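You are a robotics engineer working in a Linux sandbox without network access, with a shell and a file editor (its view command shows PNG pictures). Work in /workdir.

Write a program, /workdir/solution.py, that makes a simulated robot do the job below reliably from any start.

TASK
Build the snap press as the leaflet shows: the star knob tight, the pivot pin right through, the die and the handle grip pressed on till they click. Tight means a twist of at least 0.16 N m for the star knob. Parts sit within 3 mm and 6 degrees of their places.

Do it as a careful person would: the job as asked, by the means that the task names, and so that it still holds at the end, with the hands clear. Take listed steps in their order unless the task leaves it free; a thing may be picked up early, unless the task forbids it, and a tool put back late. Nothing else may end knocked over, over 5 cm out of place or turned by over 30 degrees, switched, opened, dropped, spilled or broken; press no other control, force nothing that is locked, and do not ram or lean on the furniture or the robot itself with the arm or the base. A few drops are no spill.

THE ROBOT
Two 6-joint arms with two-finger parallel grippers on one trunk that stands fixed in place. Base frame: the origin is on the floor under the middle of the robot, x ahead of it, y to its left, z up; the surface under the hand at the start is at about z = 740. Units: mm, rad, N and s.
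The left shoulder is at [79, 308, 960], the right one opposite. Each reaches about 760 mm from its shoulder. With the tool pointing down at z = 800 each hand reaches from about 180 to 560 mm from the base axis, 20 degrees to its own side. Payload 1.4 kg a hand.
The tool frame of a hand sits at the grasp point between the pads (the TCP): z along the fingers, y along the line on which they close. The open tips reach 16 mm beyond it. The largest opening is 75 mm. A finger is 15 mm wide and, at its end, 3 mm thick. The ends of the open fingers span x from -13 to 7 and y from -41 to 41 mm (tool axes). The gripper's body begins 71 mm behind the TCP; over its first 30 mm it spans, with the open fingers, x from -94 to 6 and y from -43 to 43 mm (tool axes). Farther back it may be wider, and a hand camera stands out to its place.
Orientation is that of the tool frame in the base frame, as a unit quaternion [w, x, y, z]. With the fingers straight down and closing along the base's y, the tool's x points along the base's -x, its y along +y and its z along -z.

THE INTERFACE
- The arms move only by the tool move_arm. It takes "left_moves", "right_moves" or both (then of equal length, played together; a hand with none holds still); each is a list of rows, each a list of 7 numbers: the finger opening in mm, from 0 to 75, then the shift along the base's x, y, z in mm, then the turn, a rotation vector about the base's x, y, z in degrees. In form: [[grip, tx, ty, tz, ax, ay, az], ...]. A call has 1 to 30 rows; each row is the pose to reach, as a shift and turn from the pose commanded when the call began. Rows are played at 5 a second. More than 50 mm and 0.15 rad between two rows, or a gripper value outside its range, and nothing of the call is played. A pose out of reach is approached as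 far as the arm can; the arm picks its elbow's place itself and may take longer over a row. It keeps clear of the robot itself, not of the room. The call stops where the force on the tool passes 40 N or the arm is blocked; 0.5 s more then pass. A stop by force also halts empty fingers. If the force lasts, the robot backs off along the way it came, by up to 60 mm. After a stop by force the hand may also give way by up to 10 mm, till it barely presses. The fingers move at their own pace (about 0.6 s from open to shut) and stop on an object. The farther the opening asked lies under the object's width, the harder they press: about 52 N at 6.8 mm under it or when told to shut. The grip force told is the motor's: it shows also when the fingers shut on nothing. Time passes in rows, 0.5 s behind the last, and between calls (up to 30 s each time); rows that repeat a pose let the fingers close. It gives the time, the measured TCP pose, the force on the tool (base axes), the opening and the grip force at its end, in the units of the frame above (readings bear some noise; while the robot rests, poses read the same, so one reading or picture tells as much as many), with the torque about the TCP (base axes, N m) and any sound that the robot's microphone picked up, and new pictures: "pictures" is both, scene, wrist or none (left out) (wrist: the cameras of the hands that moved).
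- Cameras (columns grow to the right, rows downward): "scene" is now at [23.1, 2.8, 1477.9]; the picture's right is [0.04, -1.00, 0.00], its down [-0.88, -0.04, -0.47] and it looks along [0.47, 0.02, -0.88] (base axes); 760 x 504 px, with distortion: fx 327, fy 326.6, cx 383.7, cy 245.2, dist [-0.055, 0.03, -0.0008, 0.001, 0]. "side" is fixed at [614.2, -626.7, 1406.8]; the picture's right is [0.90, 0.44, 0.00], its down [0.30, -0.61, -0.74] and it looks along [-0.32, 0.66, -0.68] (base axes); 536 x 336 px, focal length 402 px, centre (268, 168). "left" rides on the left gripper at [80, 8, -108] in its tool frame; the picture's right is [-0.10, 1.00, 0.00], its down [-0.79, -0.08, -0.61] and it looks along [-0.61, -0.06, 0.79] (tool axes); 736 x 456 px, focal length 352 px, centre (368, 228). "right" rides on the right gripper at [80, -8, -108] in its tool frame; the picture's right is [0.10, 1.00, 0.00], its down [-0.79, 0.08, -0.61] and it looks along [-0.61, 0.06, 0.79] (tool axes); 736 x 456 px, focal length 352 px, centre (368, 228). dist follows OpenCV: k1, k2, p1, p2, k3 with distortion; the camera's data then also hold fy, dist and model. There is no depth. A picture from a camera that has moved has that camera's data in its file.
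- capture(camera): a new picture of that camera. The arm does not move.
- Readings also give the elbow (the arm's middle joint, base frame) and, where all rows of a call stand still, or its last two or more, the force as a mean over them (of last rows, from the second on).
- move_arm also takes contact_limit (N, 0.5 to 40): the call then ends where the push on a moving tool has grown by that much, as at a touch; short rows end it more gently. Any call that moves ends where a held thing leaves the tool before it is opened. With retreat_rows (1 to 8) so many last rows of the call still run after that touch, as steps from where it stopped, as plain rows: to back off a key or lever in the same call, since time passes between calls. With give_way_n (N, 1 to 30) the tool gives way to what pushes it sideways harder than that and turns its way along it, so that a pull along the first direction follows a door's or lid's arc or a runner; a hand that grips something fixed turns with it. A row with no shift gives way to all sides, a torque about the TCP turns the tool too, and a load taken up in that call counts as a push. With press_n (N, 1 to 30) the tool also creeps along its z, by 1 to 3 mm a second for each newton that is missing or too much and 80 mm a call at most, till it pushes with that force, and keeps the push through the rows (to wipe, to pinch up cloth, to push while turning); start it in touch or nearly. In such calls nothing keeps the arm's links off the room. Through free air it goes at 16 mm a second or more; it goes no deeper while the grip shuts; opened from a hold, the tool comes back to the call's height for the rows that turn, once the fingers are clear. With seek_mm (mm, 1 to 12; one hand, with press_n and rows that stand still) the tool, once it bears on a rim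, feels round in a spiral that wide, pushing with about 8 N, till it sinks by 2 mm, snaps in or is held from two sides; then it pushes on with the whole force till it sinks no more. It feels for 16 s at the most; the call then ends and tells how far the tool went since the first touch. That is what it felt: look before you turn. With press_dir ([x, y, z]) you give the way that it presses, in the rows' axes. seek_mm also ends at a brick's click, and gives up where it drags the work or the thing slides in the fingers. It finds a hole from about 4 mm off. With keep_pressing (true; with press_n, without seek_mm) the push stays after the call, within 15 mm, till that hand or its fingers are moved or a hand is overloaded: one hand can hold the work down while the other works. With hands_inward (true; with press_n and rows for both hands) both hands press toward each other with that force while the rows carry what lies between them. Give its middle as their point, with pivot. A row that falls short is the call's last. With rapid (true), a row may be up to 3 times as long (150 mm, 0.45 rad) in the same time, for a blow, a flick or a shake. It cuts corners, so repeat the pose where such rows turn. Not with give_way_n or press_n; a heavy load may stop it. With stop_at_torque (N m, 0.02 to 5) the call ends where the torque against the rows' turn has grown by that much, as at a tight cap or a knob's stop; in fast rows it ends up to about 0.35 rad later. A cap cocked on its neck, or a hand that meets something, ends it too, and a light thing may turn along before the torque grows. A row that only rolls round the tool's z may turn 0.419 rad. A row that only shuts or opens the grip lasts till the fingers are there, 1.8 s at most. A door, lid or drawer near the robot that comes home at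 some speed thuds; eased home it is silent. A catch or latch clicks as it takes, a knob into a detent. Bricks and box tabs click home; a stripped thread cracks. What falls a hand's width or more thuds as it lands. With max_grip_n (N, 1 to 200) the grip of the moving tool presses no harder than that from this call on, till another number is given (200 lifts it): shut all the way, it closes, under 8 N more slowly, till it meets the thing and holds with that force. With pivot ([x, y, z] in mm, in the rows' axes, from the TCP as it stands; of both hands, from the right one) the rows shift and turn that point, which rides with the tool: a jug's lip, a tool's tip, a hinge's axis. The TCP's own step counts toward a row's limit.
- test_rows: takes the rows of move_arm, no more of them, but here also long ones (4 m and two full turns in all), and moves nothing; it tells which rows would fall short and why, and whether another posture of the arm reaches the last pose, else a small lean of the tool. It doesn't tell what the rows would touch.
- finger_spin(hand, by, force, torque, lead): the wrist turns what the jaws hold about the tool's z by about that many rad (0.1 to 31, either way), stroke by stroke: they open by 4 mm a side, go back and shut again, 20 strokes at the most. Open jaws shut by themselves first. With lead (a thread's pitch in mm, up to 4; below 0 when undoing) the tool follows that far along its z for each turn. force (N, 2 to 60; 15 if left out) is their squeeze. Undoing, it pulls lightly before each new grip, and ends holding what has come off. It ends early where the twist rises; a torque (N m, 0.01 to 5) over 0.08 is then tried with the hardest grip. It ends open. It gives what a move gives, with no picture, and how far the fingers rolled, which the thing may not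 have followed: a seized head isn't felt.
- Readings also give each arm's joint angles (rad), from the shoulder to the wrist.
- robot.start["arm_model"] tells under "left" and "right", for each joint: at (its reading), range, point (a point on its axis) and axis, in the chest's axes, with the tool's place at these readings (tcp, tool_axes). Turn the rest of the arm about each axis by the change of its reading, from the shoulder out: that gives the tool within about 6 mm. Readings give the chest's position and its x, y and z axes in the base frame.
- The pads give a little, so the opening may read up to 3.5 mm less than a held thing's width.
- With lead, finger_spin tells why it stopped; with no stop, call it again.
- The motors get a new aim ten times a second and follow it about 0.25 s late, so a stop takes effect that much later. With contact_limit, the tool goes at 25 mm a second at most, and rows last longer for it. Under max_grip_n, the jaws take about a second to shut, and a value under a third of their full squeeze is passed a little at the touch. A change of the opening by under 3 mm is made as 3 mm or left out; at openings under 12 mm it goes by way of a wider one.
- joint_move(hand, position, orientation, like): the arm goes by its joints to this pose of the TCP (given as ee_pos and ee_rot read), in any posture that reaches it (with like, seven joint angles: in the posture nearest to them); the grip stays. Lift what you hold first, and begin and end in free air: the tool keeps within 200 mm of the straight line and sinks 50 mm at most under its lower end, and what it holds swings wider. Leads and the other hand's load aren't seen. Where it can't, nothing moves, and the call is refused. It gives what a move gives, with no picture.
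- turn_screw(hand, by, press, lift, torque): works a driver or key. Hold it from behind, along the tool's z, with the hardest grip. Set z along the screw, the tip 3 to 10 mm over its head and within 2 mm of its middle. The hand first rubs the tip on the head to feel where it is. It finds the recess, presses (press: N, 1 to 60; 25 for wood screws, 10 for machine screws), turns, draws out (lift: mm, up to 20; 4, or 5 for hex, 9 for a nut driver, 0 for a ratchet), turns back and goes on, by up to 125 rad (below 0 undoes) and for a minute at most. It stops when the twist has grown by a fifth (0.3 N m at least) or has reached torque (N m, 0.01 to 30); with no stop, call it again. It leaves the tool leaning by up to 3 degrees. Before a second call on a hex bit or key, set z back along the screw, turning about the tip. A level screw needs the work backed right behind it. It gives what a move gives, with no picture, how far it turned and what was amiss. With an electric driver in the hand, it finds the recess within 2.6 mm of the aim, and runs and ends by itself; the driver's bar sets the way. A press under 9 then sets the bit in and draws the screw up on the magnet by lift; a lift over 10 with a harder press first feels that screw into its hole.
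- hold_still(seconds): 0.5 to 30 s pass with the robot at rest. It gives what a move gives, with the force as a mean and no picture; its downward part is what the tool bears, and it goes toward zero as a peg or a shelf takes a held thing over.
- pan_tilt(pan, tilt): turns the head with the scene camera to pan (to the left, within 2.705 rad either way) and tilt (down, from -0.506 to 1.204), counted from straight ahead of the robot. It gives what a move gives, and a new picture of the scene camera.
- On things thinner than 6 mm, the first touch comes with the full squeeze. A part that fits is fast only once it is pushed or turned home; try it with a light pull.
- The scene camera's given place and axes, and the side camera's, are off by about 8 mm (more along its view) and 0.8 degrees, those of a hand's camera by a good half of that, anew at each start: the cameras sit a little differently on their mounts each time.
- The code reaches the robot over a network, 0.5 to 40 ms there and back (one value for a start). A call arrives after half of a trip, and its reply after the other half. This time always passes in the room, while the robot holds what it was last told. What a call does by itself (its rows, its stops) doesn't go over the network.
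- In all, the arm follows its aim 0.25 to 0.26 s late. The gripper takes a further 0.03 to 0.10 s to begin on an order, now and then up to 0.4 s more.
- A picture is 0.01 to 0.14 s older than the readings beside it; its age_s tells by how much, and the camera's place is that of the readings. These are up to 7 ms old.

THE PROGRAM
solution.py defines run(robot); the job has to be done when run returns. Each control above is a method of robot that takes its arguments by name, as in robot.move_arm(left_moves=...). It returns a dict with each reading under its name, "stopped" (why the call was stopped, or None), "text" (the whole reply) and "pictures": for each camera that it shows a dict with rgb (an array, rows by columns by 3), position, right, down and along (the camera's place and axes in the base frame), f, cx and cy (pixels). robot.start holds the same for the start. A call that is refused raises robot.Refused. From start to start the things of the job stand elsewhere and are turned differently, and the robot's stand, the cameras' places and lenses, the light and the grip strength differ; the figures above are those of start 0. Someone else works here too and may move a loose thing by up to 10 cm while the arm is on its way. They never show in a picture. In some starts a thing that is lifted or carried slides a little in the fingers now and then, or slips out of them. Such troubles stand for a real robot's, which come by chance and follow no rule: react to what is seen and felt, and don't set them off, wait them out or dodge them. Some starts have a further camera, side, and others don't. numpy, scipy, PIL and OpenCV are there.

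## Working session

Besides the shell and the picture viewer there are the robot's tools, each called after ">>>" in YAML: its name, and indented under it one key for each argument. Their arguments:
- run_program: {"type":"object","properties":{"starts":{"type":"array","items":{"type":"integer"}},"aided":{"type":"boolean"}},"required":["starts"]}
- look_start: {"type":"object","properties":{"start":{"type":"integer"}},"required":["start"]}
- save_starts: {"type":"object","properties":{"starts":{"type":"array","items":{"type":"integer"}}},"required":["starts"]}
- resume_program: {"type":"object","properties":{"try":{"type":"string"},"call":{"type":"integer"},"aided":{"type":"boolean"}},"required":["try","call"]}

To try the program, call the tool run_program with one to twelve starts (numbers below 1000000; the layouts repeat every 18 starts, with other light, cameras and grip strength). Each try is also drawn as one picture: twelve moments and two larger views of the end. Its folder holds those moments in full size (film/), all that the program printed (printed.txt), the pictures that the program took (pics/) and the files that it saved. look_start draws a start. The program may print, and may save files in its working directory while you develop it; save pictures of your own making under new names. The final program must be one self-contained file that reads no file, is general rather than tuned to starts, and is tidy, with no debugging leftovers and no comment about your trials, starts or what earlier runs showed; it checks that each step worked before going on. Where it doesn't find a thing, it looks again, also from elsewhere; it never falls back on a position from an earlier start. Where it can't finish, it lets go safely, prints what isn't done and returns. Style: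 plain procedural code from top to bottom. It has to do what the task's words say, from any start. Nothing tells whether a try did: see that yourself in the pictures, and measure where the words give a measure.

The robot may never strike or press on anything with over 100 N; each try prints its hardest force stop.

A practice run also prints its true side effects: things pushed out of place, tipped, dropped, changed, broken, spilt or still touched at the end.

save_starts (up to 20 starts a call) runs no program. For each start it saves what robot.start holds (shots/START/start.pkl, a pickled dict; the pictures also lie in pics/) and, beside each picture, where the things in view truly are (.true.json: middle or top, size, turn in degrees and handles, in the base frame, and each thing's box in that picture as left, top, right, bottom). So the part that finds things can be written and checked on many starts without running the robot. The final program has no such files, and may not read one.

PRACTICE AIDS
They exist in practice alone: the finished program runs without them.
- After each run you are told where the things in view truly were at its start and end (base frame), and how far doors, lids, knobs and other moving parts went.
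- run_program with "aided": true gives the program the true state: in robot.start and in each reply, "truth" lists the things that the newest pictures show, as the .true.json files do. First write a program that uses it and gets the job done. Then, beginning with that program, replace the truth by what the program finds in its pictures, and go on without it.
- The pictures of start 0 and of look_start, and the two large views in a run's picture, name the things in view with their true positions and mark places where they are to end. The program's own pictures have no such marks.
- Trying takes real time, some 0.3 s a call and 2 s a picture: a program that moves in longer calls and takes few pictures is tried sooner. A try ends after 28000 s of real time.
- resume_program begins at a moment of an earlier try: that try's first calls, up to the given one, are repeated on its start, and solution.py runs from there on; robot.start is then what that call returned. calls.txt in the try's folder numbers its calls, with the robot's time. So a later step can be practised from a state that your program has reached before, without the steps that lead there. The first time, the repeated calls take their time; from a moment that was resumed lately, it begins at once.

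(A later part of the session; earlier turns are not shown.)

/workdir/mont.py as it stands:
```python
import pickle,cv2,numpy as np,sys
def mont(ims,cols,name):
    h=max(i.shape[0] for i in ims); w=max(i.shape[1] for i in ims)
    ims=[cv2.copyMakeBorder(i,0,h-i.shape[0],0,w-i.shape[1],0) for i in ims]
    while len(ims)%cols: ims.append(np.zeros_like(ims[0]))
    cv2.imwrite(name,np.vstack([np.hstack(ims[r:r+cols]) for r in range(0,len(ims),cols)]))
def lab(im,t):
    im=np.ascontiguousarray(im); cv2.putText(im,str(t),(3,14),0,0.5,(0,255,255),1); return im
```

```bash
cd /workdir; cat src/j_grasp.py src/k_hold.py src/l_insert.py src/y_debug.py
```

```text
# ------------------------------------------------------------------ choosing grasps

# Faces to hold a part by: a frame whose y is the line of closing, the width there, and the x and z ranges.
HOLDS = {
    'die': [(np.eye(4), 22, (0, 0), (14, 21))],
    'head': [(shift(0, 62, 0), 28, (-12, 12), (40, 80)), (rz(90), 30, (52, 72), (40, 82)), (rz(90), 38, (25, 95), (8, 24))],
    'knob': [(np.eye(4), 31, (0, 0), (12, 19))],
    'spring': [(np.eye(4), 28, (0, 0), (8, 14))],
    'ram': [(np.eye(4), 29, (0, 0), (83, 87)), (np.eye(4), 16.2, (0, 0), (62, 76))],
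    'lever': [(rz(90), 11.4, (22, 54), (-2, 8)), (rx(90), 24, (0, 0), (-54, -24))] * 2
             + [(LENGTHWISE @ rz(a), 10.9, (0, 0), (82, 98)) for a in range(0, 180, 20)],
    'pin': [(np.eye(4), 15, (0, 0), (41, 48))],
    'grip': [(np.eye(4), 23, (0, 0), (25, 85))],
}
# For each part: what takes it, its place there, and how far it goes in from the first touch.
SEATS = {
    'die': ('press', shift(0, 40, 18.3), 11),
    'head': ('press', shift(0, -60, 85), 28),
    'knob': ('press', shift(0, -60, 115), 15),
    'spring': ('head', shift(0, 100, 30), 4),
    'ram': ('head', shift(0, 100, -30), 64),
    'lever': ('head', shift(0, 62, 73), 26),
    'pin': ('head', shift(21.5, 62, 73) @ ry(-90), 36.5),
    'grip': ('lever', shift(0, 75.6, 0) @ LENGTHWISE, 45),
}
HOLDERS = {'die': [shift(-130, 270, 5)], 'ram': [shift(30, 200, 0)]}
PAD = np.array([(x, 0, z) for x, z in zip(*grid(np.arange(-12, 4, 1.5), np.arange(-5, 12.6, 1.5))) if x > .7 * z - 13])
WIDER = 16


@functools.lru_cache(None)
def grasps_of(name):
    """Ways to hold a part: tool poses in its frame, their widths, and how sure a hold each gives."""
    part, found, mirror = [(MODELS[name], np.eye(4))], [], np.array([[[1, 1, 1]], [[1, -1, 1]]])
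    n = (500 if PARTS[name]['round'] else 6000) // len(HOLDS[name])
    for frame, width, across, along in HOLDS[name]:
        G = ry(rng.uniform(0, 360, n)) @ rz(rng.choice([0, 180], n))
        on_pad = np.c_[rng.uniform(-3, 1, n), np.zeros(n), rng.uniform(0, 10, n)]
        G[:, :3, 3] = np.c_[rng.uniform(*across, n), np.zeros(n), rng.uniform(*along, n)]
        G[:, :3, 3] -= (G[:, :3, :3] @ on_pad[..., None])[..., 0]
        G = frame @ G
        fingers_ = ((FINGER_BALLS[:, :3] + [0, width / 2, 0]) * mirror).reshape(-1, 3)
        free = np.min([distance_to(part, placed(G @ shift(0, 0, back), fingers_), np.tile(FINGER_BALLS[:, 3], 2)).min(1)
                       for back in (2, -12, -30)], 0) > -.8
        G = G[free & (distance_to(part, placed(G, HAND_BALLS[:, :3]), HAND_BALLS[:, 3]).min(1) > 8)]
        touch = np.all([distance_to(part, placed(G, pad)) < .3 for pad in (PAD + [0, width / 2, 0]) * mirror], 0)
        share = touch / np.maximum(touch.sum(1, keepdims=True), 1)
        centre = share @ PAD
        extent = np.sum(share * norm(PAD - centre[:, None]), 1)
        overhang = norm((placed(inv(G), BALANCE.get(name, MODELS[name]['middle'])[None])[:, 0] - centre) * [1, 0, 1])
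        sure = ramp(extent, 1.5, 4.5) * ramp(centre[:, 2], 12.5, 8) / (1 + overhang * WEIGHT.get(name, .03) / (extent + .1) / 3)
        found.append((G[sure > .25], np.full(np.sum(sure > .25), float(width)), sure[sure > .25]))
    return [np.concatenate(column) for column in zip(*found)]


def turns_of(name):
    return rz(np.arange(0, 360, 15)) if PARTS[name]['round'] else np.eye(4)[None]


def seat_of(name):
    receiver, T, _ = SEATS[name]
    return state['things'][receiver] @ T


def way_in(name):
    """Poses that a part passes on its way into its seat."""
    T, depth = seat_of(name), SEATS[name][2]
    return [T, T @ shift(0, 0, depth + 30)] + [T @ rz(40), T @ rz(-40)] * (name == 'knob')


def way_up(T):
    return [T, shift(0, 0, 45) @ T]


def ease(arm, name, way, G, widths):
    """How easily each grasp lets an arm take a part along a way and let go of it at that way's first pose.

    Gives a figure from 0 to 1 for each grasp, and the tool's pose at the best turn of a round part.
    """
    T = turns_of(name)[:, None] @ G
    tools = np.array([P @ T for P in way] + [way[0] @ T @ shift(0, 0, -back) for back in (0, 15, 45)])
    opened = np.r_[np.zeros(len(way)), [WIDER] * 3][:, None]
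    q, room = joints_for(arm, tools)
    room = room.min(0) * (np.ptp(q, axis=0).max(-1) < 1.8)
    lowest = placed(tools[0], HAND_BALLS[-1:, :3])[..., 0, 2] - HAND_BALLS[-1, 3]
    score = (room > .04) * (.25 + .75 * ramp(room, .04, .35)) * (lowest > TABLE_Z) * (tools[0, ..., 2, 2] < .2)
    world, (turns, grasps) = surroundings(name), np.nonzero(score)
    for first in range(0, len(turns), 300):
        i, j = turns[first:first + 300], grasps[first:first + 300]
        gaps = clearance(arm, q[:, i, j].reshape(-1, 6), world, widths[j] + opened, alone=True).reshape(len(tools), -1).min(0)
        score[i, j] *= (gaps > .3) * (.3 + .7 * ramp(gaps, .3, 4))
    return score.max(0), tools[0, score.argmax(0), np.arange(len(G))]


def spare_places(name, count):
    """Random poses in which a part can be put down on a free part of the board."""
    rests = [rest for rest in PARTS[name]['rests'] if name not in HOLDERS or rest[2, 2] < .1]
    T = rz(rng.uniform(0, 360, 40 * count)) @ np.array(rests)[rng.integers(0, len(rests), 40 * count)]
    T = T @ pose(None, -MODELS[name]['middle'])
    T[:, :2, 3] += rng.uniform((-175, -300), (60, 300), (len(T), 2))
    T[:, 2, 3] -= placed(T, MODELS[name]['V'])[..., 2].min(1)
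    skin = placed(T, MODELS[name]['skin'])
    others = [(MODELS[other], P) for other, P in state['things'].items() if other != name]
    free = (distance_to(others, skin).min(1) > 25) & (off_board(skin * 1.08).max(1) == 0)
    return list(T[free][:count]) + HOLDERS.get(name, [])


def plan_carry(name):
    """The next carry that brings a part nearer its seat: the arm, the grasp, the tool's pose at the part, and
    where to put it down for another grasp (None where it goes straight to its seat)."""
    G, widths, sure = grasps_of(name)
    arms = list(state['arms'].values())

    def options(way, among=np.ones((2, len(G)), bool)):
        score, tools = np.zeros(among.shape), np.zeros(among.shape + (4, 4))
        for k, arm in enumerate(arms):
            if among[k].any():
                score[k, among[k]], tools[k, among[k]] = ease(arm, name, way, G[among[k]], widths[among[k]])
        return score, tools
    (start, tools), goal = options(way_up(state['things'][name])), options(way_in(name))[0]
    routes = [(start * goal * sure, None)]
    if routes[0][0].max() < .12:
        wanted = np.zeros(start.shape, bool)
        for score in (start, goal):
            wanted.flat[np.argsort(-score * sure * rng.uniform(.5, 1, score.shape), None)[:len(G) // 4]] = True
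        places = spare_places(name, 25 if PARTS[name]['round'] else 120)
        there = np.array([options(way_up(T), wanted & (start + goal > 0))[0] for T in places])
        onward = (there * goal * sure).max((1, 2))
        if not (there * start).max((1, 2)) @ onward:
            there = np.array([options(way_up(T))[0] for T in places])
            onward = np.array([np.max(np.minimum((mine * there * sure).max((1, 2)), onward)) for mine in there]) / 10
        routes += [(np.minimum(start * mine * sure, further) / 3 + .01 * start * mine * sure * further, T)
                   for mine, further, T in zip(there, onward, places)]
    score, place = max(routes, key=lambda route: route[0].max())
    k, j = np.unravel_index(score.argmax(), score.shape)
    note('plan', name, arms[k]['hand'], 'direct' if place is None else place[:3, 3], 'score', score[k, j], 'start', start[k, j], 'goal', goal[k, j], 'sure', sure[j], 'w', widths[j], 'lean', angle_between(-UP, tools[k, j, :3, 2]), 'best', start.max(1), goal.max(1))  #DBG
    if not score[k, j]:
        raise Setback('no way to hold the ' + name)
    return arms[k], G[j], widths[j], tools[k, j], place


# ------------------------------------------------------------------ picking up and putting down

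SQUEEZE = {'spring': 15}


def partner_of(arm):
    return state['arms'][OTHER[arm['hand']]]


def check_hold(arm):
    """Makes sure that the part is still in the fingers, and finds how it sits there."""
    held, view = arm['held'], take_view(arm)
    name, picture = held['name'], world_shot(view, held['name'], slack=RIGID)
    carry, expected = adjoint(inv(held['T'])), state['things'][name]
    doubt = carry @ spread((1, .5, 1), 1.5) @ carry.T
    found = fit(MODELS[name], expected, doubt, [picture])
    if found['score'] < .4:
        doubt = carry @ spread((6, .6, 6), (2, 15, 2)) @ carry.T
        starts = [arm['T'] @ shift(x, 0, z) @ ry(a) @ held['T'] for x, z, a in zip(*grid([-6, 0, 6], [-6, 0, 6], [-15, 0, 15]))]
        found = max([found] + [fit(MODELS[name], T, doubt, [picture], prior=expected) for T in starts], key=merit)
    note('hold', name, keep('hold', [view]), 'w', arm['width'], 'score', found['score'], found['count'], six(gap(arm['T'], found['T'] @ inv(held['T']))), 'F', arm['force'])  #DBG
    if arm['width'] < held['width'] - 6:
        arm.update(held=None, load=0)
        raise Setback('the %s has slipped from the fingers' % name)
    if found['score'] > .25:
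        held['T'] = inv(arm['T']) @ found['T']
        place_arm(arm)


def pick(arm, name, G, width, T):
    """Takes a part with the tool at pose T, after a last look at it, and lifts it."""
    park(partner_of(arm))
    set_opening(arm, width + WIDER, max_grip_n=SQUEEZE.get(name, 200))
    move_to(arm, joints_for(arm, T @ shift(0, 0, -45))[0])
    view, P = learn_from(take_view(arm)), state['things'][name]
    found = fit(MODELS[name], P, upright_doubt(name, P, (2, 2, .7), (1.5, 1.5, 3)), [world_shot(view, name)])
    note('last look', name, keep('look', [view]), found['score'], found['count'], middle_of(name, found['T']) - middle_of(name, P))  #DBG
    if found['score'] < .3:
        raise Setback('the %s is not where it was' % name)
    state['things'][name], T = found['T'], found['T'] @ inv(P) @ T
    for back, within in ((22, 2), (4, 2), (0, 1)):
        glide(arm, commanded(arm) @ inv(arm['T']) @ T @ shift(0, 0, -back))
        settle(arm, T @ shift(0, 0, -back), within)
    note('at grasp', six(gap(T, arm['T'])), arm['force'])  #DBG
    set_opening(arm, 0)
    if not width - 6 < arm['width'] < width + 5:
        set_opening(arm, width + WIDER)
        glide(arm, T @ shift(0, 0, -45))
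        raise Setback('the fingers missed the ' + name)
    arm.update(held=dict(name=name, T=inv(G), width=width), load=WEIGHT.get(name, 0))
    glide(arm, shift(0, 0, 50) @ T)
    check_hold(arm)


def let_go(arm):
    """Opens the fingers and draws them back."""
    arm['load'] = 0
    glide(arm, arm['T'])
    width, arm['held'] = arm['held']['width'], None
    set_opening(arm, width + WIDER)
    glide(arm, arm['T'] @ shift(0, 0, -45))


def best_turn(arm, way):
    """The pose at the start of a way, turned so that the arm reaches it best with the part as it is held."""
    held = arm['held']
    score, tools = ease(arm, held['name'], way, inv(held['T'])[None], np.array([held['width']]))
    return tools[0] @ held['T'], score[0]


def put_down(arm, place):
    """Sets the held part down, for another grasp."""
    name = arm['held']['name']
    place, score = best_turn(arm, way_up(place))
    if not score:
        place, score = max((best_turn(arm, way_up(T)) for T in spare_places(name, 150)), key=lambda option: option[1])
    note('put down', name, place[:3, 3], score)  #DBG
    T = place @ inv(arm['held']['T'])
    move_to(arm, joints_for(arm, shift(0, 0, 45) @ T)[0])
    check_hold(arm)
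    T = place @ inv(arm['held']['T'])
    for height in (35, 12, 4):
        glide(arm, commanded(arm) @ inv(arm['T']) @ shift(0, 0, height) @ T)
        settle(arm, shift(0, 0, height) @ T, 1.5)
    glide(arm, shift(0, 0, -9) @ commanded(arm), 3)
    note('down', six(gap(place, state['things'][name])), arm['force'])  #DBG
    let_go(arm)
    state['things'][name] = place
    found = fit_resting(name, place, [world_shot(take_view(arm), name)])
    note('lies', found['worth'], six(gap(place, found['T'])))  #DBG
    if found['worth'] > .3:
        state['things'][name] = found['T']


# ------------------------------------------------------------------ putting parts into their seats

LATERAL = [0, 1, 3, 4, 5]
FINGERTIPS = np.array(grid([-5.5, 5], [-2.3, 2.3], [14.5])).T


def viewpoints(arm, point, near, far, n=5000):
    """Joint angles and camera poses, at random, from which a hand's camera shows a point."""
    turned = facing(bearing(arm, point) + rng.uniform(-90, 90, n), rng.uniform(-10, 90, n), rng.uniform(-40, 40, n))
    T = viewing_poses(arm, point, turned @ rz(rng.uniform(-90, 90, n)), rng.uniform(near, far, n), rng.uniform(-.7, .7, n))
    q, room = joints_for(arm, T)
    q, T = q[room > .12], T[room > .12]
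    free = clearance(arm, q, surroundings(), 12) > 16
    return q[free], T[free] @ arm['mount']


def watch(arm, name, way):
    """Brings the other hand's camera to where it shows a held part and its seat from a second side."""
    other, grasp, hover = partner_of(arm), inv(arm['held']['T']), way[0] @ shift(0, 0, SEATS[name][2] + 4)
    q, cameras = viewpoints(other, hover[:3, 3], 140, 340)
    for beside in joints_for(arm, np.array([P @ grasp @ shift(0, 0, -back) for P in way for back in (0, 45)]))[0]:
        free = clearance(other, q, [], 12, beside=beside) > 12
        q, cameras = q[free], cameras[free]

    def across(eye):
        sight = apply(inv(hover), eye)
        return (np.eye(3) - unit(sight)[..., None] * unit(sight)[..., None, :]) / norm(sight)[..., None, None] ** 2
    blur = np.linalg.inv(across(cameras[:, :3, 3]) + across(apply(hover @ grasp, arm['mount'][:3, 3])) + 1e-8 * np.eye(3))
    sharp = 1 / (blur[:, 0, 0] + blur[:, 1, 1] + .5 * blur[:, 2, 2])
    others, view = [(MODELS[thing], T) for thing, T in state['things'].items() if thing != name], take_view(other)

    def shown(k, thing, P):
        hands = [(fingers(round(arm['width'])), hover @ grasp), (fingers(12), cameras[k] @ inv(other['mount']))]
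        picture = shot(view, cameras[k], RIGID, [item for item in others if item[1] is not P] + hands)
        return len(outline(view, MODELS[thing], picture['look'] @ P, picture['others'])['X'])

    def worth(k):
        receiver = 'head' if SEATS[name][0] != 'press' else 'press'
        anchor = shown(k, receiver.replace('press', 'base'), state['things'][receiver])
        return shown(k, name, hover) * norm(cameras[k, :3, 3] - hover[:3, 3]) * sharp[k] ** .5 * ramp(anchor, -20, 120)
    set_opening(other, 12)
    for k in sorted(np.argsort(-sharp)[:60], key=worth)[:-5:-1]:
        try:
            move_to(other, q[k])
            note('watch', cameras[k, :3, 3] - hover[:3, 3], 'own', apply(arm['T'], arm['mount'][:3, 3]) - hover[:3, 3], len(q))  #DBG
            return
        except Setback as setback:
            print(setback)


def anchored(picture, model, T):
    """A picture whose camera's pose has been corrected on a thing that stands at pose T."""
    carry = adjoint(inv(picture['look'] @ T))
    found = fit(model, T, carry @ picture['slack'] @ carry.T + spread(1, .3), [dict(picture, slack=RIGID)], WIDE[1:])
    note('   anchor', picture['view']['hand'], found['score'], found['count'], six(gap(T, found['T'])))  #DBG
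    if found['score'] < .3 or found['count'] < 40:
        return picture
    look = picture['look'] @ found['T'] @ inv(T)
    carry = adjoint(look @ T)
    return dict(picture, look=look, slack=carry @ (found['doubt'] * 2 + spread(.15, .05)) @ carry.T)


def measure(name, views, T, mm=2.5, degrees=3):
    """Fits a part near pose T in pictures that are first tied to the press, and to its head once that is on."""
    things = state['things']
    pictures = [anchored(world_shot(view, 'press', slack=camera_doubt(view) * 2), MODELS['base'], things['press']) for view in views]

    def showing(thing):
        return [dict(world_shot(p['view'], thing, camera=inv(p['look'])), slack=p['slack']) for p in pictures]
    if SEATS[name][0] != 'press':
        things['head'] = fit(MODELS['head'], things['head'], spread(.3, (.3, .3, 1)), showing('head'))['T']
        pictures = [anchored(picture, MODELS['head'], things['head']) for picture in showing('head')]
    if SEATS[name][0] == 'lever':
        things['lever'] = fit(MODELS['lever'], things['lever'], spread(.5, (2, .5, 1)), showing('lever'))['T']
    found = fit(MODELS[name], T, upright_doubt(name, T, mm, degrees), showing(name))
    note('measure', name, keep('measure', views, T, found['T']), found['score'], [len(e['support']) for e in found['each']], np.array([e['support'].mean() for e in found['each'] if len(e['support'])]), 'by', six(gap(T, found['T'])), 'seat', six(miss_of(name, found['T'])))  #DBG
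    return found


def seat_for(name, T):
    """A part's seat; for a round part, turned about its axis as the part at pose T is."""
    seat = seat_of(name)
    M = inv(seat) @ T
    return seat @ spin(2, math.atan2(M[1, 0] - M[0, 1], M[0, 0] + M[1, 1]) * PARTS[name]['round'])


def miss_of(name, T):
    return gap(seat_for(name, T), T)


def line_up(arm, name, height):
    """Holds a part in line with its seat, at some height over it, as both cameras see it."""
    held = arm['held']
    for _ in range(4):
        T = seat_for(name, state['things'][name]) @ shift(0, 0, height) @ inv(held['T'])
        if norm(gap(arm['T'], T)[:3]) > 4:
            glide(arm, commanded(arm) @ inv(arm['T']) @ T)
        settle(arm, T, 1.2)
        before = state['things'][name]
        found = measure(name, [take_view(arm), take_view(partner_of(arm))], before)
        if found['score'] < .25:
            check_hold(arm)
            continue
        held['T'] = inv(arm['T']) @ found['T']
        place_arm(arm)
        change = gap(before, found['T'])
        if norm(change[:3]) < 1.5 and norm(change[3:]) < 2 * DEG:
            return


def feed(arm, seat, grasp, entry, gently, most):
    """Feeds a part down its seat's axis, with the tool at pose grasp in the part's frame.

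    It is pushed gently until it is in by its entry, and then with up to the most force, or till it clicks.
    Gives how far it then still stands out.
    """
    def miss():
        return gap(seat, arm['T'] @ inv(grasp))
    order, state['heard'] = gap(seat, commanded(arm) @ inv(grasp)), ''
    for _ in range(80):
        height = miss()[2]
        lag, inside = height - order[2], height < entry - 3
        note('   feed', six(miss()), 'lag', lag, 'f', max(lag - 6, 0) * .4, 'F', arm['force'] @ seat[:3, :3], 'w', arm['width'])  #DBG
        if 'click' in state['heard'] or (lag - 6) * .4 > (most if inside else gently):
            break
        if not inside and lag < 6:
            order[LATERAL] -= .6 * miss()[LATERAL]
        order[2] -= 5 if inside or lag > 6 else 2
        aim = order.copy()
        aim[2] = max(order[2], height - 9)
        if bear(arm, [seat @ step(aim) @ grasp], seat[:3, 2] * (order[2] - aim[2]) * .4, apply(seat, UP * height))['stopped']:
            break
    for _ in range(2):
        order[2] = miss()[2] - 1
        glide(arm, seat @ step(order) @ grasp, 20)
    note('   eased', six(miss()), arm['force'] @ seat[:3, :3])  #DBG
    return miss()[2]


def insert(arm, name, most):
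    """Carries the held part to its seat and pushes it in."""
    entry = SEATS[name][2]
    seat, score = best_turn(arm, way_in(name))
    note('insert', name, score)  #DBG
    if not score:
        raise Setback('the %s cannot be put in as it is held' % name)
    above = seat @ shift(0, 0, entry + 30)
    move_to(arm, joints_for(arm, above @ inv(arm['held']['T']))[0])
    check_hold(arm)
    watch(arm, name, [seat, above])
    line_up(arm, name, entry + 20)
    for _ in range(4):
        line_up(arm, name, entry + 5)
        seat = seat_for(name, state['things'][name])
        if feed(arm, seat, inv(arm['held']['T']), entry, min(most, 5), most) < max(entry - 4, 2) or name == 'knob':
            return
    raise Setback('the %s does not go in' % name)


def push_home(name, most):
    """Pushes a part along its axis with closed fingertips on its end, with up to a force."""
    seat, n = seat_of(name), 3000
    length, out = MODELS[name]['V'][:, 2].max(), miss_of(name, state['things'][name])[2]
    turned = rz(rng.uniform(0, 360, n)) @ ry(rng.uniform(0, 50, n)) @ rz(rng.uniform(0, 360, n)) @ DOWN
    tips = turned @ shift(0, 0, -14)
    tips[:, 2, 3] += length - placed(tips, FINGERTIPS)[..., 2].min(1)
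    tips[:, :2, 3] -= placed(tips, FINGERTIPS)[np.arange(n), placed(tips, FINGERTIPS)[..., 2].argmin(1), :2] * .7
    options = []
    for arm in state['arms'].values():
        q, room = joints_for(arm, np.array([seat @ shift(0, 0, z) @ tips for z in (0, out + 25)]))
        k = np.nonzero(room.min(0) > .1)[0][:600]
        gaps = clearance(arm, q[:, k].reshape(-1, 6), surroundings(name), 0, alone=True).reshape(2, -1).min(0)
        score = (gaps > 3) * ramp(gaps, -5, 10) * ramp(room.min(0)[k], -.1, .4) * tips[k, 2, 2] ** 2
        options += [(score.max(), arm['hand'], tips[k[score.argmax()]])] if len(k) else []
    score, hand, tip = max(options, key=lambda option: option[0])
    arm = state['arms'][hand]
    note('push', name, hand, score, angle_between(-UP, tip[:3, 2]))  #DBG
    park(partner_of(arm))
    move_to(arm, joints_for(arm, seat @ shift(0, 0, out + 25) @ tip)[0])
    set_opening(arm, 0)
    glide(arm, seat @ shift(0, 0, out + 6) @ tip)
    settle(arm, seat @ shift(0, 0, out + 6) @ tip)
    feed(arm, seat, tip, out + 2, most, most)
    glide(arm, seat @ shift(0, 0, out + 25) @ tip)


import pickle, time, os  #DBG
np.set_printoptions(precision=2, suppress=True, linewidth=200)  #DBG
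_log = []  #DBG
def note(*a):  #DBG
    a = [round(float(x), 2) if isinstance(x, (float, np.floating)) else x for x in a]  #DBG
    _log.append(' '.join(map(str, ['[%d %.0f]' % (state.get('calls', 0), time.process_time())] + a)))  #DBG
    with open('notes.txt', 'a') as f: f.write(_log[-1] + '\n')  #DBG
def trace(arm, rows, reply):  #DBG
    state['calls'] = state.get('calls', 0) + 1  #DBG
    h = arm['hand']  #DBG
    with open('trace.pkl', 'ab') as f: pickle.dump((state['calls'], h, arm['aim'], arm['read'], reply[h + '_contact_force'], reply[h + '_moment'], arm['width'], reply[h + '_grasp_force'], reply['t']), f)  #DBG
    known = ('t:', 'chest', 'head pan', 'stops so far') + tuple(a + b for a in SIDE for b in ('_ee_', '_contact', '_mean', '_moment', '_grip', '_grasp', '_joint', '_elbow', ' joints allow'))  #DBG
    more = [l for l in reply['text'].split('\n') if l and not l.startswith(known)]  #DBG
    if more: note('TEXT', more, {k: v for k, v in reply.items() if 'sound' in k})  #DBG
    if reply['stopped'] or 'out of reach' in reply['text']:  #DBG
        note('STOP', arm['hand'], reply['stopped'], [l for l in reply['text'].split('\n') if 'reach' in l], arm['force'], arm['read'])  #DBG
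def slim(view):  #DBG
    v = {k: x for k, x in view.items() if isinstance(k, str) and k not in PAINTS + ['edges', 'image', 'rgb', 'contrast']}  #DBG
    v['png'] = cv2.imencode('.png', view['rgb'])[1]  #DBG
    return v  #DBG
def plain_state():  #DBG
    s = {k: x for k, x in state.items() if k not in ('robot', 'views')}  #DBG
    s['arms'] = {h: {**a, 'sightings': [{k: v[k] for k in ('hand', 'read', 'way', 'load', 'sighting')} for v in a['sightings']]} for h, a in s['arms'].items()}  #DBG
    return s  #DBG
_count = [0]  #DBG
def keep(tag, *things):  #DBG
    _count[0] += 1  #DBG
    things = [[slim(v) for v in t] if isinstance(t, list) and t and isinstance(t[0], dict) and 'rgb' in t[0] else t for t in things]  #DBG
    pickle.dump((plain_state(), *things), open('k%03d_%s.pkl' % (_count[0], tag), 'wb'))  #DBG
    return 'k%03d@%d' % (_count[0], state.get('all', 0))  #DBG
def six(d): return np.r_[d[:3], np.degrees(d[3:])].round(1)  #DBG
class Counting:  #DBG
    def __init__(self, robot): self.robot, self.start = robot, robot.start  #DBG
    def __getattr__(self, name):  #DBG
        if name == 'Refused': return self.robot.Refused  #DBG
        state['all'] = state.get('all', 0) + 1  #DBG
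        return getattr(self.robot, name)  #DBG
def restore(robot, run, k):  #DBG
    import glob  #DBG
    state.update(pickle.load(open(glob.glob('/workdir/runs/%s*/k%03d_*.pkl' % (run, k))[0], 'rb'))[0]); state['robot'] = Counting(robot); _count[0] = k  #DBG
    note('restored', state['all'], [a['read'] - read_joints(robot.start, h) for h, a in state['arms'].items() if h + '_ee_pos' in robot.start])  #DBG
```

```bash
cd /workdir; cat src/i_parts.py; cat dev.py vk.py n.sh; ls runs runs/018*
```

```text
# ------------------------------------------------------------------ finding the parts

def cover(view, items, grow=0):
    """The pixels that models cover; their poses are given in the camera's frame."""
    mask = np.zeros(view['rgb'].shape[:2], np.uint8)
    for model, T in items:
        for solid_ in model['solids']:
            X = apply(T, solid_['V'])
            front, back = X[X[:, 2] > 20], X[X[:, 2] <= 20]
            if len(front):
                t = (20 - back[:, None, 2:]) / (front[:, 2:] - back[:, None, 2:])
                X = np.vstack([front, (back[:, None] * (1 - t) + front * t).reshape(-1, 3)])
                cv2.fillConvexPoly(mask, cv2.convexHull((project(view, X) * 4).astype(np.int32)), 1, shift=2)
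    return cv2.dilate(mask, np.ones((2 * grow + 1,) * 2, np.uint8)) > 0


def other_arm_in(picture):
    """The pixels that the other arm covers."""
    view = picture['view']
    mask = np.zeros(view['rgb'].shape[:2], np.uint8)
    for centres, radii in view['arms']:
        X = apply(picture['look'], centres[0])
        for point, radius in zip(X[X[:, 2] > 50], radii[X[:, 2] > 50]):
            size = (radius + 4) * view['f'] * norm(point) / point[2] ** 2
            cv2.circle(mask, project(view, point).astype(int).tolist(), int(size), 1, -1)
    return mask > 0


def contrast_map(picture):
    """How each pixel differs from the board or table round it: at all, and in brightness."""
    view, look = picture['view'], picture['look']
    if 'contrast' not in view:
        image = cv2.GaussianBlur(view['image'], (0, 0), .8) + 8
        known = cover(view, picture['others'], 2)
        top, rim = [cover(view, [(block(*BOARD, z, 0), look)]) for z in (-.1, TABLE_Z)]
        grey, colour = np.full(known.shape, 9, np.float32), np.full(known.shape, 9, np.float32)
        for ground in (top, ~rim):
            # Black and white squares in place of what is not ground leave the median as it is.
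            checks = (np.indices(known[1::3, 1::3].shape).sum(0) % 2 * 255).astype(np.uint8)
            small = np.where((ground & ~known)[1::3, 1::3, None], np.minimum(image[1::3, 1::3], 255), checks[..., None])
            usual = cv2.resize(cv2.medianBlur(small.astype(np.uint8), 33), known.shape[::-1]).astype(np.float32)
            change = np.log(np.minimum(image, 255) / np.maximum(usual, 8))
            level = change.mean(2)
            tint = np.sqrt(np.mean((change - level[..., None]) ** 2, 2))
            near = cv2.dilate(ground.astype(np.uint8), np.ones((5, 5), np.uint8)).astype(bool) | (rim & ~top)
            better = near & (np.hypot(level, 5 * tint) < np.hypot(grey, 5 * colour))
            grey[better], colour[better] = level[better], tint[better]
        view['contrast'] = ramp(np.hypot(grey, 5 * colour), .15, .45), ramp(grey, .1, -.4)
    return view['contrast']


def cue_map(picture, paint):
    """How much each pixel looks like a part of this paint."""
    view = picture['view']
    if ('cue', paint) not in view:
        cue = paint_score(cv2.GaussianBlur(view['image'], (0, 0), .8), paint)
        if paint not in ('green', 'red'):
            contrast, dark = contrast_map(picture)
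            cue = cue * contrast * (.4 + .6 * dark if paint == 'black' else 1)
        view['cue', paint] = (cv2.morphologyEx(cue, cv2.MORPH_CLOSE, np.ones((5, 5), np.uint8)) * 255).astype(np.uint8)
    return view['cue', paint]


def cue_at(pictures, paint, points):
    """How much the pictures agree that there is something of this paint at each point."""
    total, weight = np.zeros(len(points)), np.full(len(points), .4)
    for picture in pictures:
        view = picture['view']
        if 'hidden' not in picture:
            picture['hidden'] = cover(view, picture['others'], 1) | other_arm_in(picture)
        X = apply(picture['look'], points)
        shown = np.nonzero(in_picture(view, X))[0]
        column, row = project(view, X[shown]).round().astype(int).T
        worth = ~picture['hidden'][row, column] * np.minimum(400 / X[shown, 2], 1) ** 2
        total[shown] += worth * cue_map(picture, paint)[row, column] / 255
        weight[shown] += worth
    return total / weight


def ground_under(points):
    on_board = np.all((points[..., :2] > BOARD[::2]) & (points[..., :2] < BOARD[1::2]), -1)
    return np.where(on_board, 0., TABLE_Z)


def off_board(points):
    return norm(points[..., :2] - np.clip(points[..., :2], BOARD[::2], BOARD[1::2]))


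def likely_spots(name, pictures, most):
    """Places on the table where the pictures show something with a part's paint."""
    x, y = np.arange(-280, 340, 4.), np.arange(-540, 541, 4.)
    cells, spots = np.array(grid(x, y, [0.])).T, []
    for height in (13, 84) if name == 'ram' else (13,):
        cells[:, 2] = ground_under(cells) + height
        cue = cue_at(pictures, PARTS[name]['paint'], cells) * (distance_to(surroundings(name), cells) > 4)
        cue = cv2.GaussianBlur(cue.reshape(len(x), len(y)) ** 2, (0, 0), 1.5)
        spots += [cells[row * len(y) + column] * [1, 1, 0] for row, column in peaks(cue, 11, most)]
    return spots


@functools.lru_cache(None)
def probes(name):
    """Points inside a part, and points just outside it."""
    V = MODELS[name]['V']
    points = np.random.default_rng(0).uniform(V.min(0) - 10, V.max(0) + 10, (6000, 3))
    away = distance_to([(MODELS[name], np.eye(4))], points)
    return points[away < -1][:60], points[(away > 5) & (away < 9)][:60]


def likely_poses(name, pictures, spot):
    """For each way in which a part can rest, the poses near a spot that best fill what shows there."""
    model, (inside, outside) = MODELS[name], probes(name)
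    radius = norm(model['V'] - model['middle']).max()
    reach, size = int(radius * .6 / 4) + 2, int(radius * 1.6 / 4) + 7
    across, heights = np.arange(-size, size + 1) * 4., np.arange(-16, 2 * radius + 12, 4.)
    voxels = np.array(grid(spot[0] + across, spot[1] + across, heights)).T
    volume = (cue_at(pictures, PARTS[name]['paint'], voxels) ** 2).astype(np.float32)
    strides = np.array([len(across) * len(heights), len(heights), 1])
    offsets = square(reach, 1).astype(int)
    leans = np.array([np.eye(4), rx(22), rx(-22), ry(22), ry(-22)])
    guesses = []
    for rest in PARTS[name]['rests']:
        yaws = [0] if PARTS[name]['round'] and abs(rest[2, 2]) > .99 else np.arange(0, 360, 10)
        T = (leans[:, None] @ rz(yaws) @ rest @ pose(None, -model['middle'])).reshape(-1, 4, 4)
        T[:, 2, 3] -= (model['V'] @ T[:, 2, :3].T + T[:, 2, 3]).min(0) - TABLE_Z / 2
        score = np.repeat([1, .93, .93, .93, .93], len(yaws))[:, None]
        filled = []
        for points in (inside, outside):
            cell = (placed(T, points) - [across[0], across[0], -16]) / 4
            filled.append(sum(volume[index[:, None] + offsets @ strides] for index in (cell.round().astype(int) @ strides).T))
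        score = score * (filled[0] - .6 * filled[1]) / len(inside)
        for rows in (len(yaws), len(T), len(T)):
            k, j = np.unravel_index(score[:rows].argmax(), score.shape)
            guesses.append((score[k, j], pose(None, spot + 4 * offsets[j]) @ T[k]))
            score[np.einsum('nij,ij->n', T[:, :3, :3], T[k, :3, :3]) > 2.9] = -1
    return guesses


def best_pictures(pictures, point, most):
    """The pictures that show a point best, from differing sides."""
    worth, sides = [], []
    for picture in pictures:
        X = apply(picture['look'], point + np.vstack([np.eye(3), -np.eye(3)]) * 12)
        X = X[in_picture(picture['view'], X)]
        eye = inv(picture['look'])[:3, 3]
        clear = np.ones(len(X), bool)
        for model, T in picture['others']:
            for solid_ in model['solids']:
                clear &= ray_entry(solid_, inv(T)[:3, 3], X @ T[:3, :3]) > .93
        worth.append(clear.sum() / norm(eye - point))
        sides.append(unit(eye - point))
    worth, chosen = np.array(worth), []
    while len(chosen) < most and worth.max(initial=0) > 0:
        k = worth.argmax()
        chosen.append(pictures[k])
        worth *= .5 + .5 * ramp(angle_between(sides, sides[k]), 0, 40)
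        worth[k] = 0
    return chosen


def upright_doubt(name, T, mm, degrees):
    """A covariance for a part's pose, from deviations of its middle along the work frame's axes."""
    carry = adjoint(inv(T) @ pose(None, middle_of(name, T)))
    return carry @ spread(mm, degrees) @ carry.T


def middle_of(name, T):
    return apply(T, MODELS[name]['middle'])


def heights_over_ground(name, T):
    """How far a part is above the board and above the table."""
    points = apply(T, np.vstack([MODELS[name]['V'], MODELS[name]['skin']]))
    ground = ground_under(points)
    return [(points[:, 2] - level)[ground == level].min(initial=np.inf) for level in (0, TABLE_Z)]


def rests_near(name, T):
    """Poses near T in which a part lies flat or leans on the board's edge, each with its doubt in degrees."""
    ups, middle = np.array([rest[2, :3] for rest in PARTS[name]['rests']]), middle_of(name, T)
    if PARTS[name]['round']:
        ups[:, :2] = unit(T[2, :2]) * norm(ups[:, :2])[:, None]
    up = ups[angle_between(T[2, :3], ups).argmin()]
    flat = about(middle, swing(T[:3, :3] @ up, UP)) @ T
    poses = [(flat, .4)]
    edge = np.abs(middle[[0, 0, 1, 1]] - BOARD).argmin()
    for angle in np.arange(1, 40):
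        leaning = about(middle, [ry(-angle), ry(angle), rx(angle), rx(-angle)][edge]) @ flat
        on_board, on_table = heights_over_ground(name, leaning)
        if on_table <= on_board:
            if on_board - on_table < 2:
                poses.append((leaning, 2.))
            break
    heights = [min(heights_over_ground(name, P)) for P, _ in poses]
    return [(shift(0, 0, -h) @ P, degrees) for (P, degrees), h in zip(poses, heights) if abs(h) < 6]


def fit_resting(name, T, pictures, rounds=NEAR):
    """Fits a part that lies about, making use of the ways in which it can rest."""
    def judged(found, likely):
        T = found['T']
        sunk = -distance_to(surroundings(name), apply(T, probes(name)[0])).min()
        likely *= ramp(min(heights_over_ground(name, T)), 25, 9) * ramp(sunk, 6, 2) * ramp(found['count'], 0, 80)
        likely *= .7 + .3 * ramp(off_board(middle_of(name, T)), 230, 130)
        return dict(found, worth=found['score'] * likely)
    free = fit(MODELS[name], T, upright_doubt(name, T, (8, 8, 4), (8, 8, 10)), pictures, rounds)
    fits = [judged(free, .6 if name == 'spring' else .85)]
    for T, degrees in rests_near(name, free['T']) + rests_near(name, T) * (name == 'spring'):
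        doubt = upright_doubt(name, T, (5, 5, .4 + degrees / 4), (degrees, degrees, 10))
        fits.append(judged(fit(MODELS[name], T, doubt, pictures, NEAR[1:]), 1))
    return max(fits, key=lambda found: found['worth'])


def search(name, views):
    """Finds a part in some views; gives the best fit, with its worth, or None."""
    model, pictures = MODELS[name], [world_shot(view, name) for view in views]
    if 'cradle' in PARTS[name]:
        T = PARTS[name]['cradle']
        found = fit(model, T, upright_doubt(name, T, (2, 2, .7), 1.5), best_pictures(pictures, middle_of(name, T), 8))
        note('  cradle', name, found['score'])  #DBG
        if found['score'] > .45:
            return dict(found, worth=found['score'] + .15)
    guesses, offsets = [], np.array(grid(*[np.arange(-14, 15, 2)] * 2, [-4.5, 0, 4.5])).T
    twin = about((0, 55, 0), rz(180)) if name == 'head' else about(model['middle'], rx(180))
    for spot in likely_spots(name, pictures, 8):
        poses = likely_poses(name, pictures, spot)
        best = max(poses, key=lambda guess: guess[0])
        chosen = best_pictures(pictures, middle_of(name, best[1]), 6)
        for filled, T in poses:
            for turned in [T, T @ twin] * bool(filled > .5 * best[0] > 0):
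                score = match(model, turned, chosen, offsets)
                guesses.append((score.max() * filled ** .5, pose(None, offsets[score.argmax()]) @ turned, chosen))
    guesses.sort(key=lambda guess: -guess[0])
    fits, tried = [], []
    for score, T, chosen in guesses:
        crowd = [P for P in tried if norm(middle_of(name, P) - middle_of(name, T)) < 30]
        known = any(angle_between(P[:3, 2], T[:3, 2]) < 5 and angle_between(P[:3, 0], T[:3, 0]) < 5 for P in crowd)
        if len(tried) < 12 and len(crowd) < 6 and not known and score > .55 * guesses[0][0]:
            tried.append(T)
            fits.append(fit_resting(name, T, chosen, WIDE[1:]))
    for f in fits: note('  try', name, middle_of(name, f['T']), f['score'], f['worth'], f['count'], angle_between(UP, f['T'][:3, 2]))  #DBG
    if not fits:
        return None
    T = max(fits, key=lambda found: found['worth'] * found['count'] ** .2)['T']
    return fit_resting(name, T, best_pictures(pictures, middle_of(name, T), 10))


def find_leaflet(views):
    """Finds the leaflet that stands behind the board, so that the arms keep off it."""
    model, offsets = MODELS['leaflet'], square(60, 5)
    pictures, guesses = [world_shot(view, 'leaflet') for view in views], []
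    for x, y, yaw in zip(*grid([170, 290], np.arange(-240, 241, 120), np.arange(-40, 41, 4))):
        T = shift(x, y, TABLE_Z) @ rz(yaw) @ ry(30)
        score = match(model, T, pictures[:1], offsets)
        guesses.append((score.max(), pose(None, offsets[score.argmax()]) @ T))
    guesses.sort(key=lambda guess: -guess[0])
    tries = [fit(model, T, upright_doubt('leaflet', T, (15, 15, 1), (.2, .2, 4)), pictures, WIDE) for _, T in guesses[:5]]
    found = max(tries, key=merit)
    note('leaflet', np.array([g[0] for g in guesses[:5]]), np.array([t['score'] for t in tries]), found['T'][:3, 3], bearing_of(found['T']))  #DBG
    return found['T'] if found['score'] > .2 else None
def bearing_of(T): return np.degrees(np.arctan2(T[1, 0], T[0, 0]))  #DBG
import glob
for f in sorted(glob.glob('/workdir/src/[a-y]_*.py')): exec(compile(open(f).read(),f,'exec'))
from mont import mont,lab
def note(*a): print(*[round(float(x),2) if isinstance(x,(float,np.floating)) else x for x in a])
def fat(v):
    v=dict(v); v['rgb']=cv2.imdecode(v.pop('png'),1); v['image']=v['rgb'].astype(np.float32); v.setdefault('partner',(75,shift(0,0,3000))); v.setdefault('arms',[v['other']] if 'other' in v else []); return v
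def load(path):
    s,views=pickle.load(open(path,'rb'))[:2]; state.clear(); state.update(s); refresh(); return [fat(v) for v in views]
def draw(view,items,k=2,box=None,occ=(),pad=20,spacing=3,flip=None):
    """items: (model, T in camera frame)"""
    im=cv2.resize(view['rgb'][:,:,::-1],None,fx=k,fy=k,interpolation=cv2.INTER_CUBIC); allp=[]
    for i,(m,T) in enumerate(items):
        o=outline(view,m,T,[x for j,x in enumerate(items) if j!=i]+list(occ),spacing)
        for p,inn in zip(o['uv'],o['faint']):
            cv2.circle(im,tuple(np.round(((p+.5)*k-.5)*8).astype(int)),6,(0,255,255) if inn else (255,0,255),-1,cv2.LINE_AA,3)
        if i==0 or box=='all': allp.append(o['uv'])
    if box in('auto','all'):
        P=np.vstack(allp)
        if len(P)==0: return im[:50,:50]
        a=np.maximum(P.min(0)-pad,0)*k; b=(P.max(0)+pad)*k; im=im[int(a[1]):int(b[1]),int(a[0]):int(b[0])]
    elif box: im=im[int(box[1]*k):int(box[3]*k),int(box[0]*k):int(box[2]*k)]
    if flip if flip is not None else 'hand' in view: im=im[::-1,::-1]
    return np.ascontiguousarray(im)
def sized(im,w,h):
    k=min(h/im.shape[0],w/im.shape[1]); return cv2.resize(im,None,fx=k,fy=k,interpolation=cv2.INTER_AREA if k<1 else cv2.INTER_CUBIC)

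import json
LONG={'head':'press head','spring':'return spring','ram':'press ram','lever':'press lever','pin':'pivot pin','die':'lower die','knob':'star knob','grip':'handle grip'}
def truth(start):
    T={}
    for f in glob.glob(f'/workdir/shots/{start%18}/pics/*.true.json'):
        for t in json.load(open(f))['things']: T[t['name']]=t
    o=np.array(T['snap press work board']['centre'])+[50,0,0]; o[2]=749
    return {k:(np.array(T[n]['centre'])-o,T[n]['tilt'],T[n]['yaw']) for k,n in LONG.items()}

def refresh():
    state['fixtures']={'table':(block(-2000,2000,-2000,2000,-60,TABLE_Z),np.eye(4))}
def load_state(r):
    state.clear(); state.update(pickle.load(open(f'/workdir/states/{r}.pkl','rb'))); refresh()
"""vk.py RUN k008,k009 [name] : draws kept views with the part's outline"""
from dev import *
import sys
d=sorted(glob.glob('runs/'+sys.argv[1]+'*'))[0]; ims=[]
plain='-p' in sys.argv; full='-f' in sys.argv
for k in sys.argv[2].split(','):
    f=glob.glob(f'{d}/k{int(k):03d}_*.pkl')[0]; data=pickle.load(open(f,'rb')); state.clear(); state.update(data[0])
    views=[fat(v) for v in data[1]]; name=sys.argv[3]
    T=data[3] if len(data)>3 else state['things'][name]
    for v in views:
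        if '-1' in sys.argv and v is not views[0]: continue
        p=world_shot(v,name)
        if len(data)>3:
            import dev; dev.note=lambda *a:None
            p0=anchored(world_shot(v,'press',slack=camera_doubt(v)*2),MODELS['base'],np.eye(4)); p=world_shot(v,name,camera=inv(p0['look']))
        c=project(v,apply(p['look'],middle_of(name,T))); r=max(60,1.6*norm(MODELS[name]['V']-MODELS[name]['middle']).max()*v['f']/norm(apply(p['look'],middle_of(name,T))))
        box=None if full else (max(c[0]-r,0),max(c[1]-r,0),max(c[0]+r,60),max(c[1]+r,60))
        im=draw(v,[] if plain else [(MODELS[name],p['look']@T)],k=1 if full else 4,box=box,occ=p['others'])
        if im.size: ims.append(lab(im if full else sized(im,420,420),f'{k} {v["hand"]}'))
mont(ims,2 if full else 4,'v/a.png')
#!/bin/bash
# n.sh RUN [extra grep -v patterns]: the notes of a run, without the survey's
d=$(ls -d runs/${1}* | head -1); shift
grep -v -e '\] sight' -e '  try' -e cradle -e misfit -e '\] mount' -e '\] press' -e '\] leaflet' "$@" $d/notes.txt | sed 's/  */ /g; s/\[ /[/g; s/ \]/]/g' | cut -c1-200
runs:
002_start1
003_start11
004_start11
005_start12
006_start14
006_start3
006_start4
006_start7
007_start14
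007_start7
008_start3
009_start3
010_start18
010_start19
010_start20
011_start21
011_start23
011_start24
011_start26
011_start27
011_start29
011_start30
011_start31
011_start33
011_start34
012_start3
012_start4
013_start22
013_start25
014_start22
014_start25
015_start28
016_start22
017_start22
018_start22

runs/018_start22:
calls.txt
film
film.png
k002_look.pkl
k003_hold.pkl
k004_hold.pkl
k005_measure.pkl
k006_measure.pkl
k007_measure.pkl
k008_measure.pkl
k009_measure.pkl
k010_look.pkl
k011_hold.pkl
k012_hold.pkl
k013_measure.pkl
k014_measure.pkl
k015_measure.pkl
k016_measure.pkl
k017_look.pkl
k018_hold.pkl
k019_hold.pkl
k020_measure.pkl
k021_measure.pkl
k022_measure.pkl
notes.txt
pics
printed.txt
solution.py
trace.pkl
```

```bash
cd /workdir; ./n.sh 018 -e anchor | tail -42; tail -5 runs/018_start22/calls.txt | cut -c1-200
```

```text
[135 8] measure head k013@182 0.45 [244, 207] [0.41 0.5] by [0.3 0.9 -0.6 -0.2 0.1 0.5] seat [0.4 1.4 48.3 -0.1 0.1 0.5]
[138 8] measure head k014@187 0.49 [246, 218] [0.4 0.6] by [0.1 0.5 1.1 -0.1 -0.1 -0.4] seat [-0.3 0.8 34.1 0. -0.1 -0.5]
[138 8] feed [-0.3 0.8 34.1 0. -0.1 -0.5] lag -2.79 f 0.0 F [-0.5 0. -4.6] w 37.8
[139 8] feed [-1.2 0.1 32.9 -0.1 0. -0.3] lag -1.92 f 0.0 F [-1.7 -0.9 -5.5] w 37.8
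[140 8] feed [-0.3 -0.3 32.7 -0.1 -0.1 -0.4] lag -0.13 f 0.0 F [-0.2 -0.3 -3.4] w 37.8
[141 8] feed [0.3 0.1 32.2 0. -0.3 0.3] lag 1.35 f 0.0 F [-2.2 -0.8 -3.7] w 37.8
[142 8] feed [-0.2 -0.1 31.1 -0. -0. 0.1] lag 2.26 f 0.0 F [-1.6 0.6 -4.] w 37.8
[143 8] feed [0.6 0.4 29.9 0. -0.1 0.1] lag 3.04 f 0.0 F [4. 1.1 -3.1] w 37.8
[144 8] feed [1.4 0.5 28.2 0.1 -0.3 0.1] lag 3.36 f 0.0 F [0.6 -0.1 -2.1] w 37.8
[145 8] feed [0. 0.1 24.7 0.1 -0.1 0.] lag 1.81 f 0.0 F [0.9 0.5 -4.] w 37.8
[146 8] feed [-0.2 0.1 20.8 0.1 -0.3 0.] lag 2.96 f 0.0 F [1.1 -0. -3.6] w 37.8
[147 8] feed [0.5 0.3 17. 0.2 -0.4 0.] lag 4.11 f 0.0 F [5.2 0.8 -3.2] w 37.8
[148 8] feed [0.3 -0.2 11.5 0. -0.3 -0.] lag 3.62 f 0.0 F [-0.1 1. -3.9] w 37.8
[149 8] feed [0.3 0.1 6.9 0. -0.2 -0.1] lag 4.05 f 0.0 F [-6.1 -2.9 -3.3] w 37.8
[150 8] feed [0.4 -0.3 1.4 0.1 -0.1 -0.1] lag 3.54 f 0.0 F [1.7 0.1 -3.1] w 37.8
[151 8] feed [0.5 -0.1 -0.3 0.1 -0.1 -0.1] lag 6.86 f 0.34 F [-0.5 -0.4 -1.3] w 37.8
[152 8] feed [0.4 0.1 -0.6 0.3 -0.3 -0.3] lag 11.5 f 2.2 F [2. 0.5 1.3] w 37.8
[153 8] feed [0.1 -0.1 -1.3 0.4 -0.2 -0.3] lag 15.81 f 3.92 F [-2.6 -1.1 2.3] w 37.8
[154 8] feed [-0.1 0.1 -1.7 0.4 -0.1 -0.4] lag 20.42 f 5.77 F [-0.4 -1. 3.7] w 37.8
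[155 8] feed [-0.9 1.1 -2.4 0.5 0. -0.2] lag 24.75 f 7.5 F [-5.3 -2.9 4.] w 37.8
[157 8] eased [-0.2 0.8 1.3 0.4 0.2 -0.2] [-1.3 -0.9 -4.]
[157 8] measure head k015@208 0.46 [215, 157] [0.39 0.57] by [0.5 -0.7 0.7 -0.6 -0.1 -0.1] seat [0.3 0. 2. -0.1 0.1 -0.3]
[160 8] measure head k016@213 0.53 [196, 211] [0.47 0.6] by [-0.5 0.1 -0.8 -1.4 -0.2 0.2] seat [-0.2 0.1 1.1 -1.5 -0.1 -0.2]
[160 10] plan knob right direct score 0.99 start 1.0 goal 1.0 sure 0.99 w 31.0 lean 21.97 best [1. 1.] [0.49 1.]
[164 10] last look knob k017@218 0.64 97 [-0.39 1.01 0.77]
[172 10] at grasp [-0.3 -0.7 0.6 0.1 0.2 -0.1] [-1.3 -0.9 -0.1]
[174 10] hold knob k018@229 w 31.4 score 0.67 116 [0.4 -0.1 -1.3 -0.2 0.1 0.] F [-0.9 -1.3 -2.]
[174 10] insert knob 0.84
[175 10] hold knob k019@231 w 31.4 score 0.62 119 [0.3 -0.1 -0.5 -0. -0. -0.2] F [-0.1 0.2 -0.5]
[177 14] watch [-136.12 -58.68 -74.08] own [-53.13 -103.51 123.23] 705
[178 14] measure knob k020@237 0.62 [118, 86] [0.64 0.62] by [1.2 0.2 -0.4 0.3 -0.4 0.3] seat [1.3 -0.1 35.5 0.3 -0.4 0.]
[179 14] measure knob k021@240 0.59 [115, 84] [0.63 0.56] by [-0. -0. -1.1 -0.1 0. -0.6] seat [0.4 0.4 19.5 0.2 0.2 -0.]
[179 14] feed [0.4 0.4 19.5 0.2 0.2 0.] lag 2.31 f 0.0 F [-0.79 0.35 -0.6] w 31.4
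[180 14] feed [1.5 -0.2 17.8 0.1 -0.1 0.] lag 2.58 f 0.0 F [3.16 -2.43 0.4] w 31.4
[181 14] feed [-0. 0.3 14.4 0.2 0.2 -0.] lag 1.19 f 0.0 F [0.48 -1.22 2.3] w 31.4
[182 14] feed [-0.6 -0.1 11.1 -0.1 0.2 -0.1] lag -0.11 f 0.0 F [2.84 -0.89 -0.2] w 31.4
[183 14] feed [-0.5 -0.1 7.3 -0.1 0.1 -0.2] lag 1.16 f 0.0 F [-0.32 -0.65 0.6] w 31.4
[184 14] feed [-0.3 -0.2 7.1 -0.1 0. -0.2] lag 5.92 f 0.0 F [0.73 -0.85 4.5] w 31.4
[185 14] feed [-0.2 -0.2 6.7 -0.3 -0.2 -0.2] lag 10.47 f 1.79 F [1.14 -2.34 6.] w 31.4
[186 14] feed [-0.2 0.3 6.2 -0.3 -0.5 -0.1] lag 15.06 f 3.63 F [0.12 -1.78 6.8] w 31.4
[188 14] eased [-0.3 0.2 7.9 0. -0.1 -0.1] [-4.66 3.99 -5.1]
[188 14] measure knob k022@251 0.58 [120, 56] [0.61 0.56] by [-0.4 -0.2 -0.5 0.3 0.3 -0.6] seat [-0.7 -0. 7.4 0.3 0.2 0.]
247 308.6 s move_arm
248 309.4 s move_arm
249 310.1 s move_arm
250 310.1 s capture
251 310.1 s capture
```

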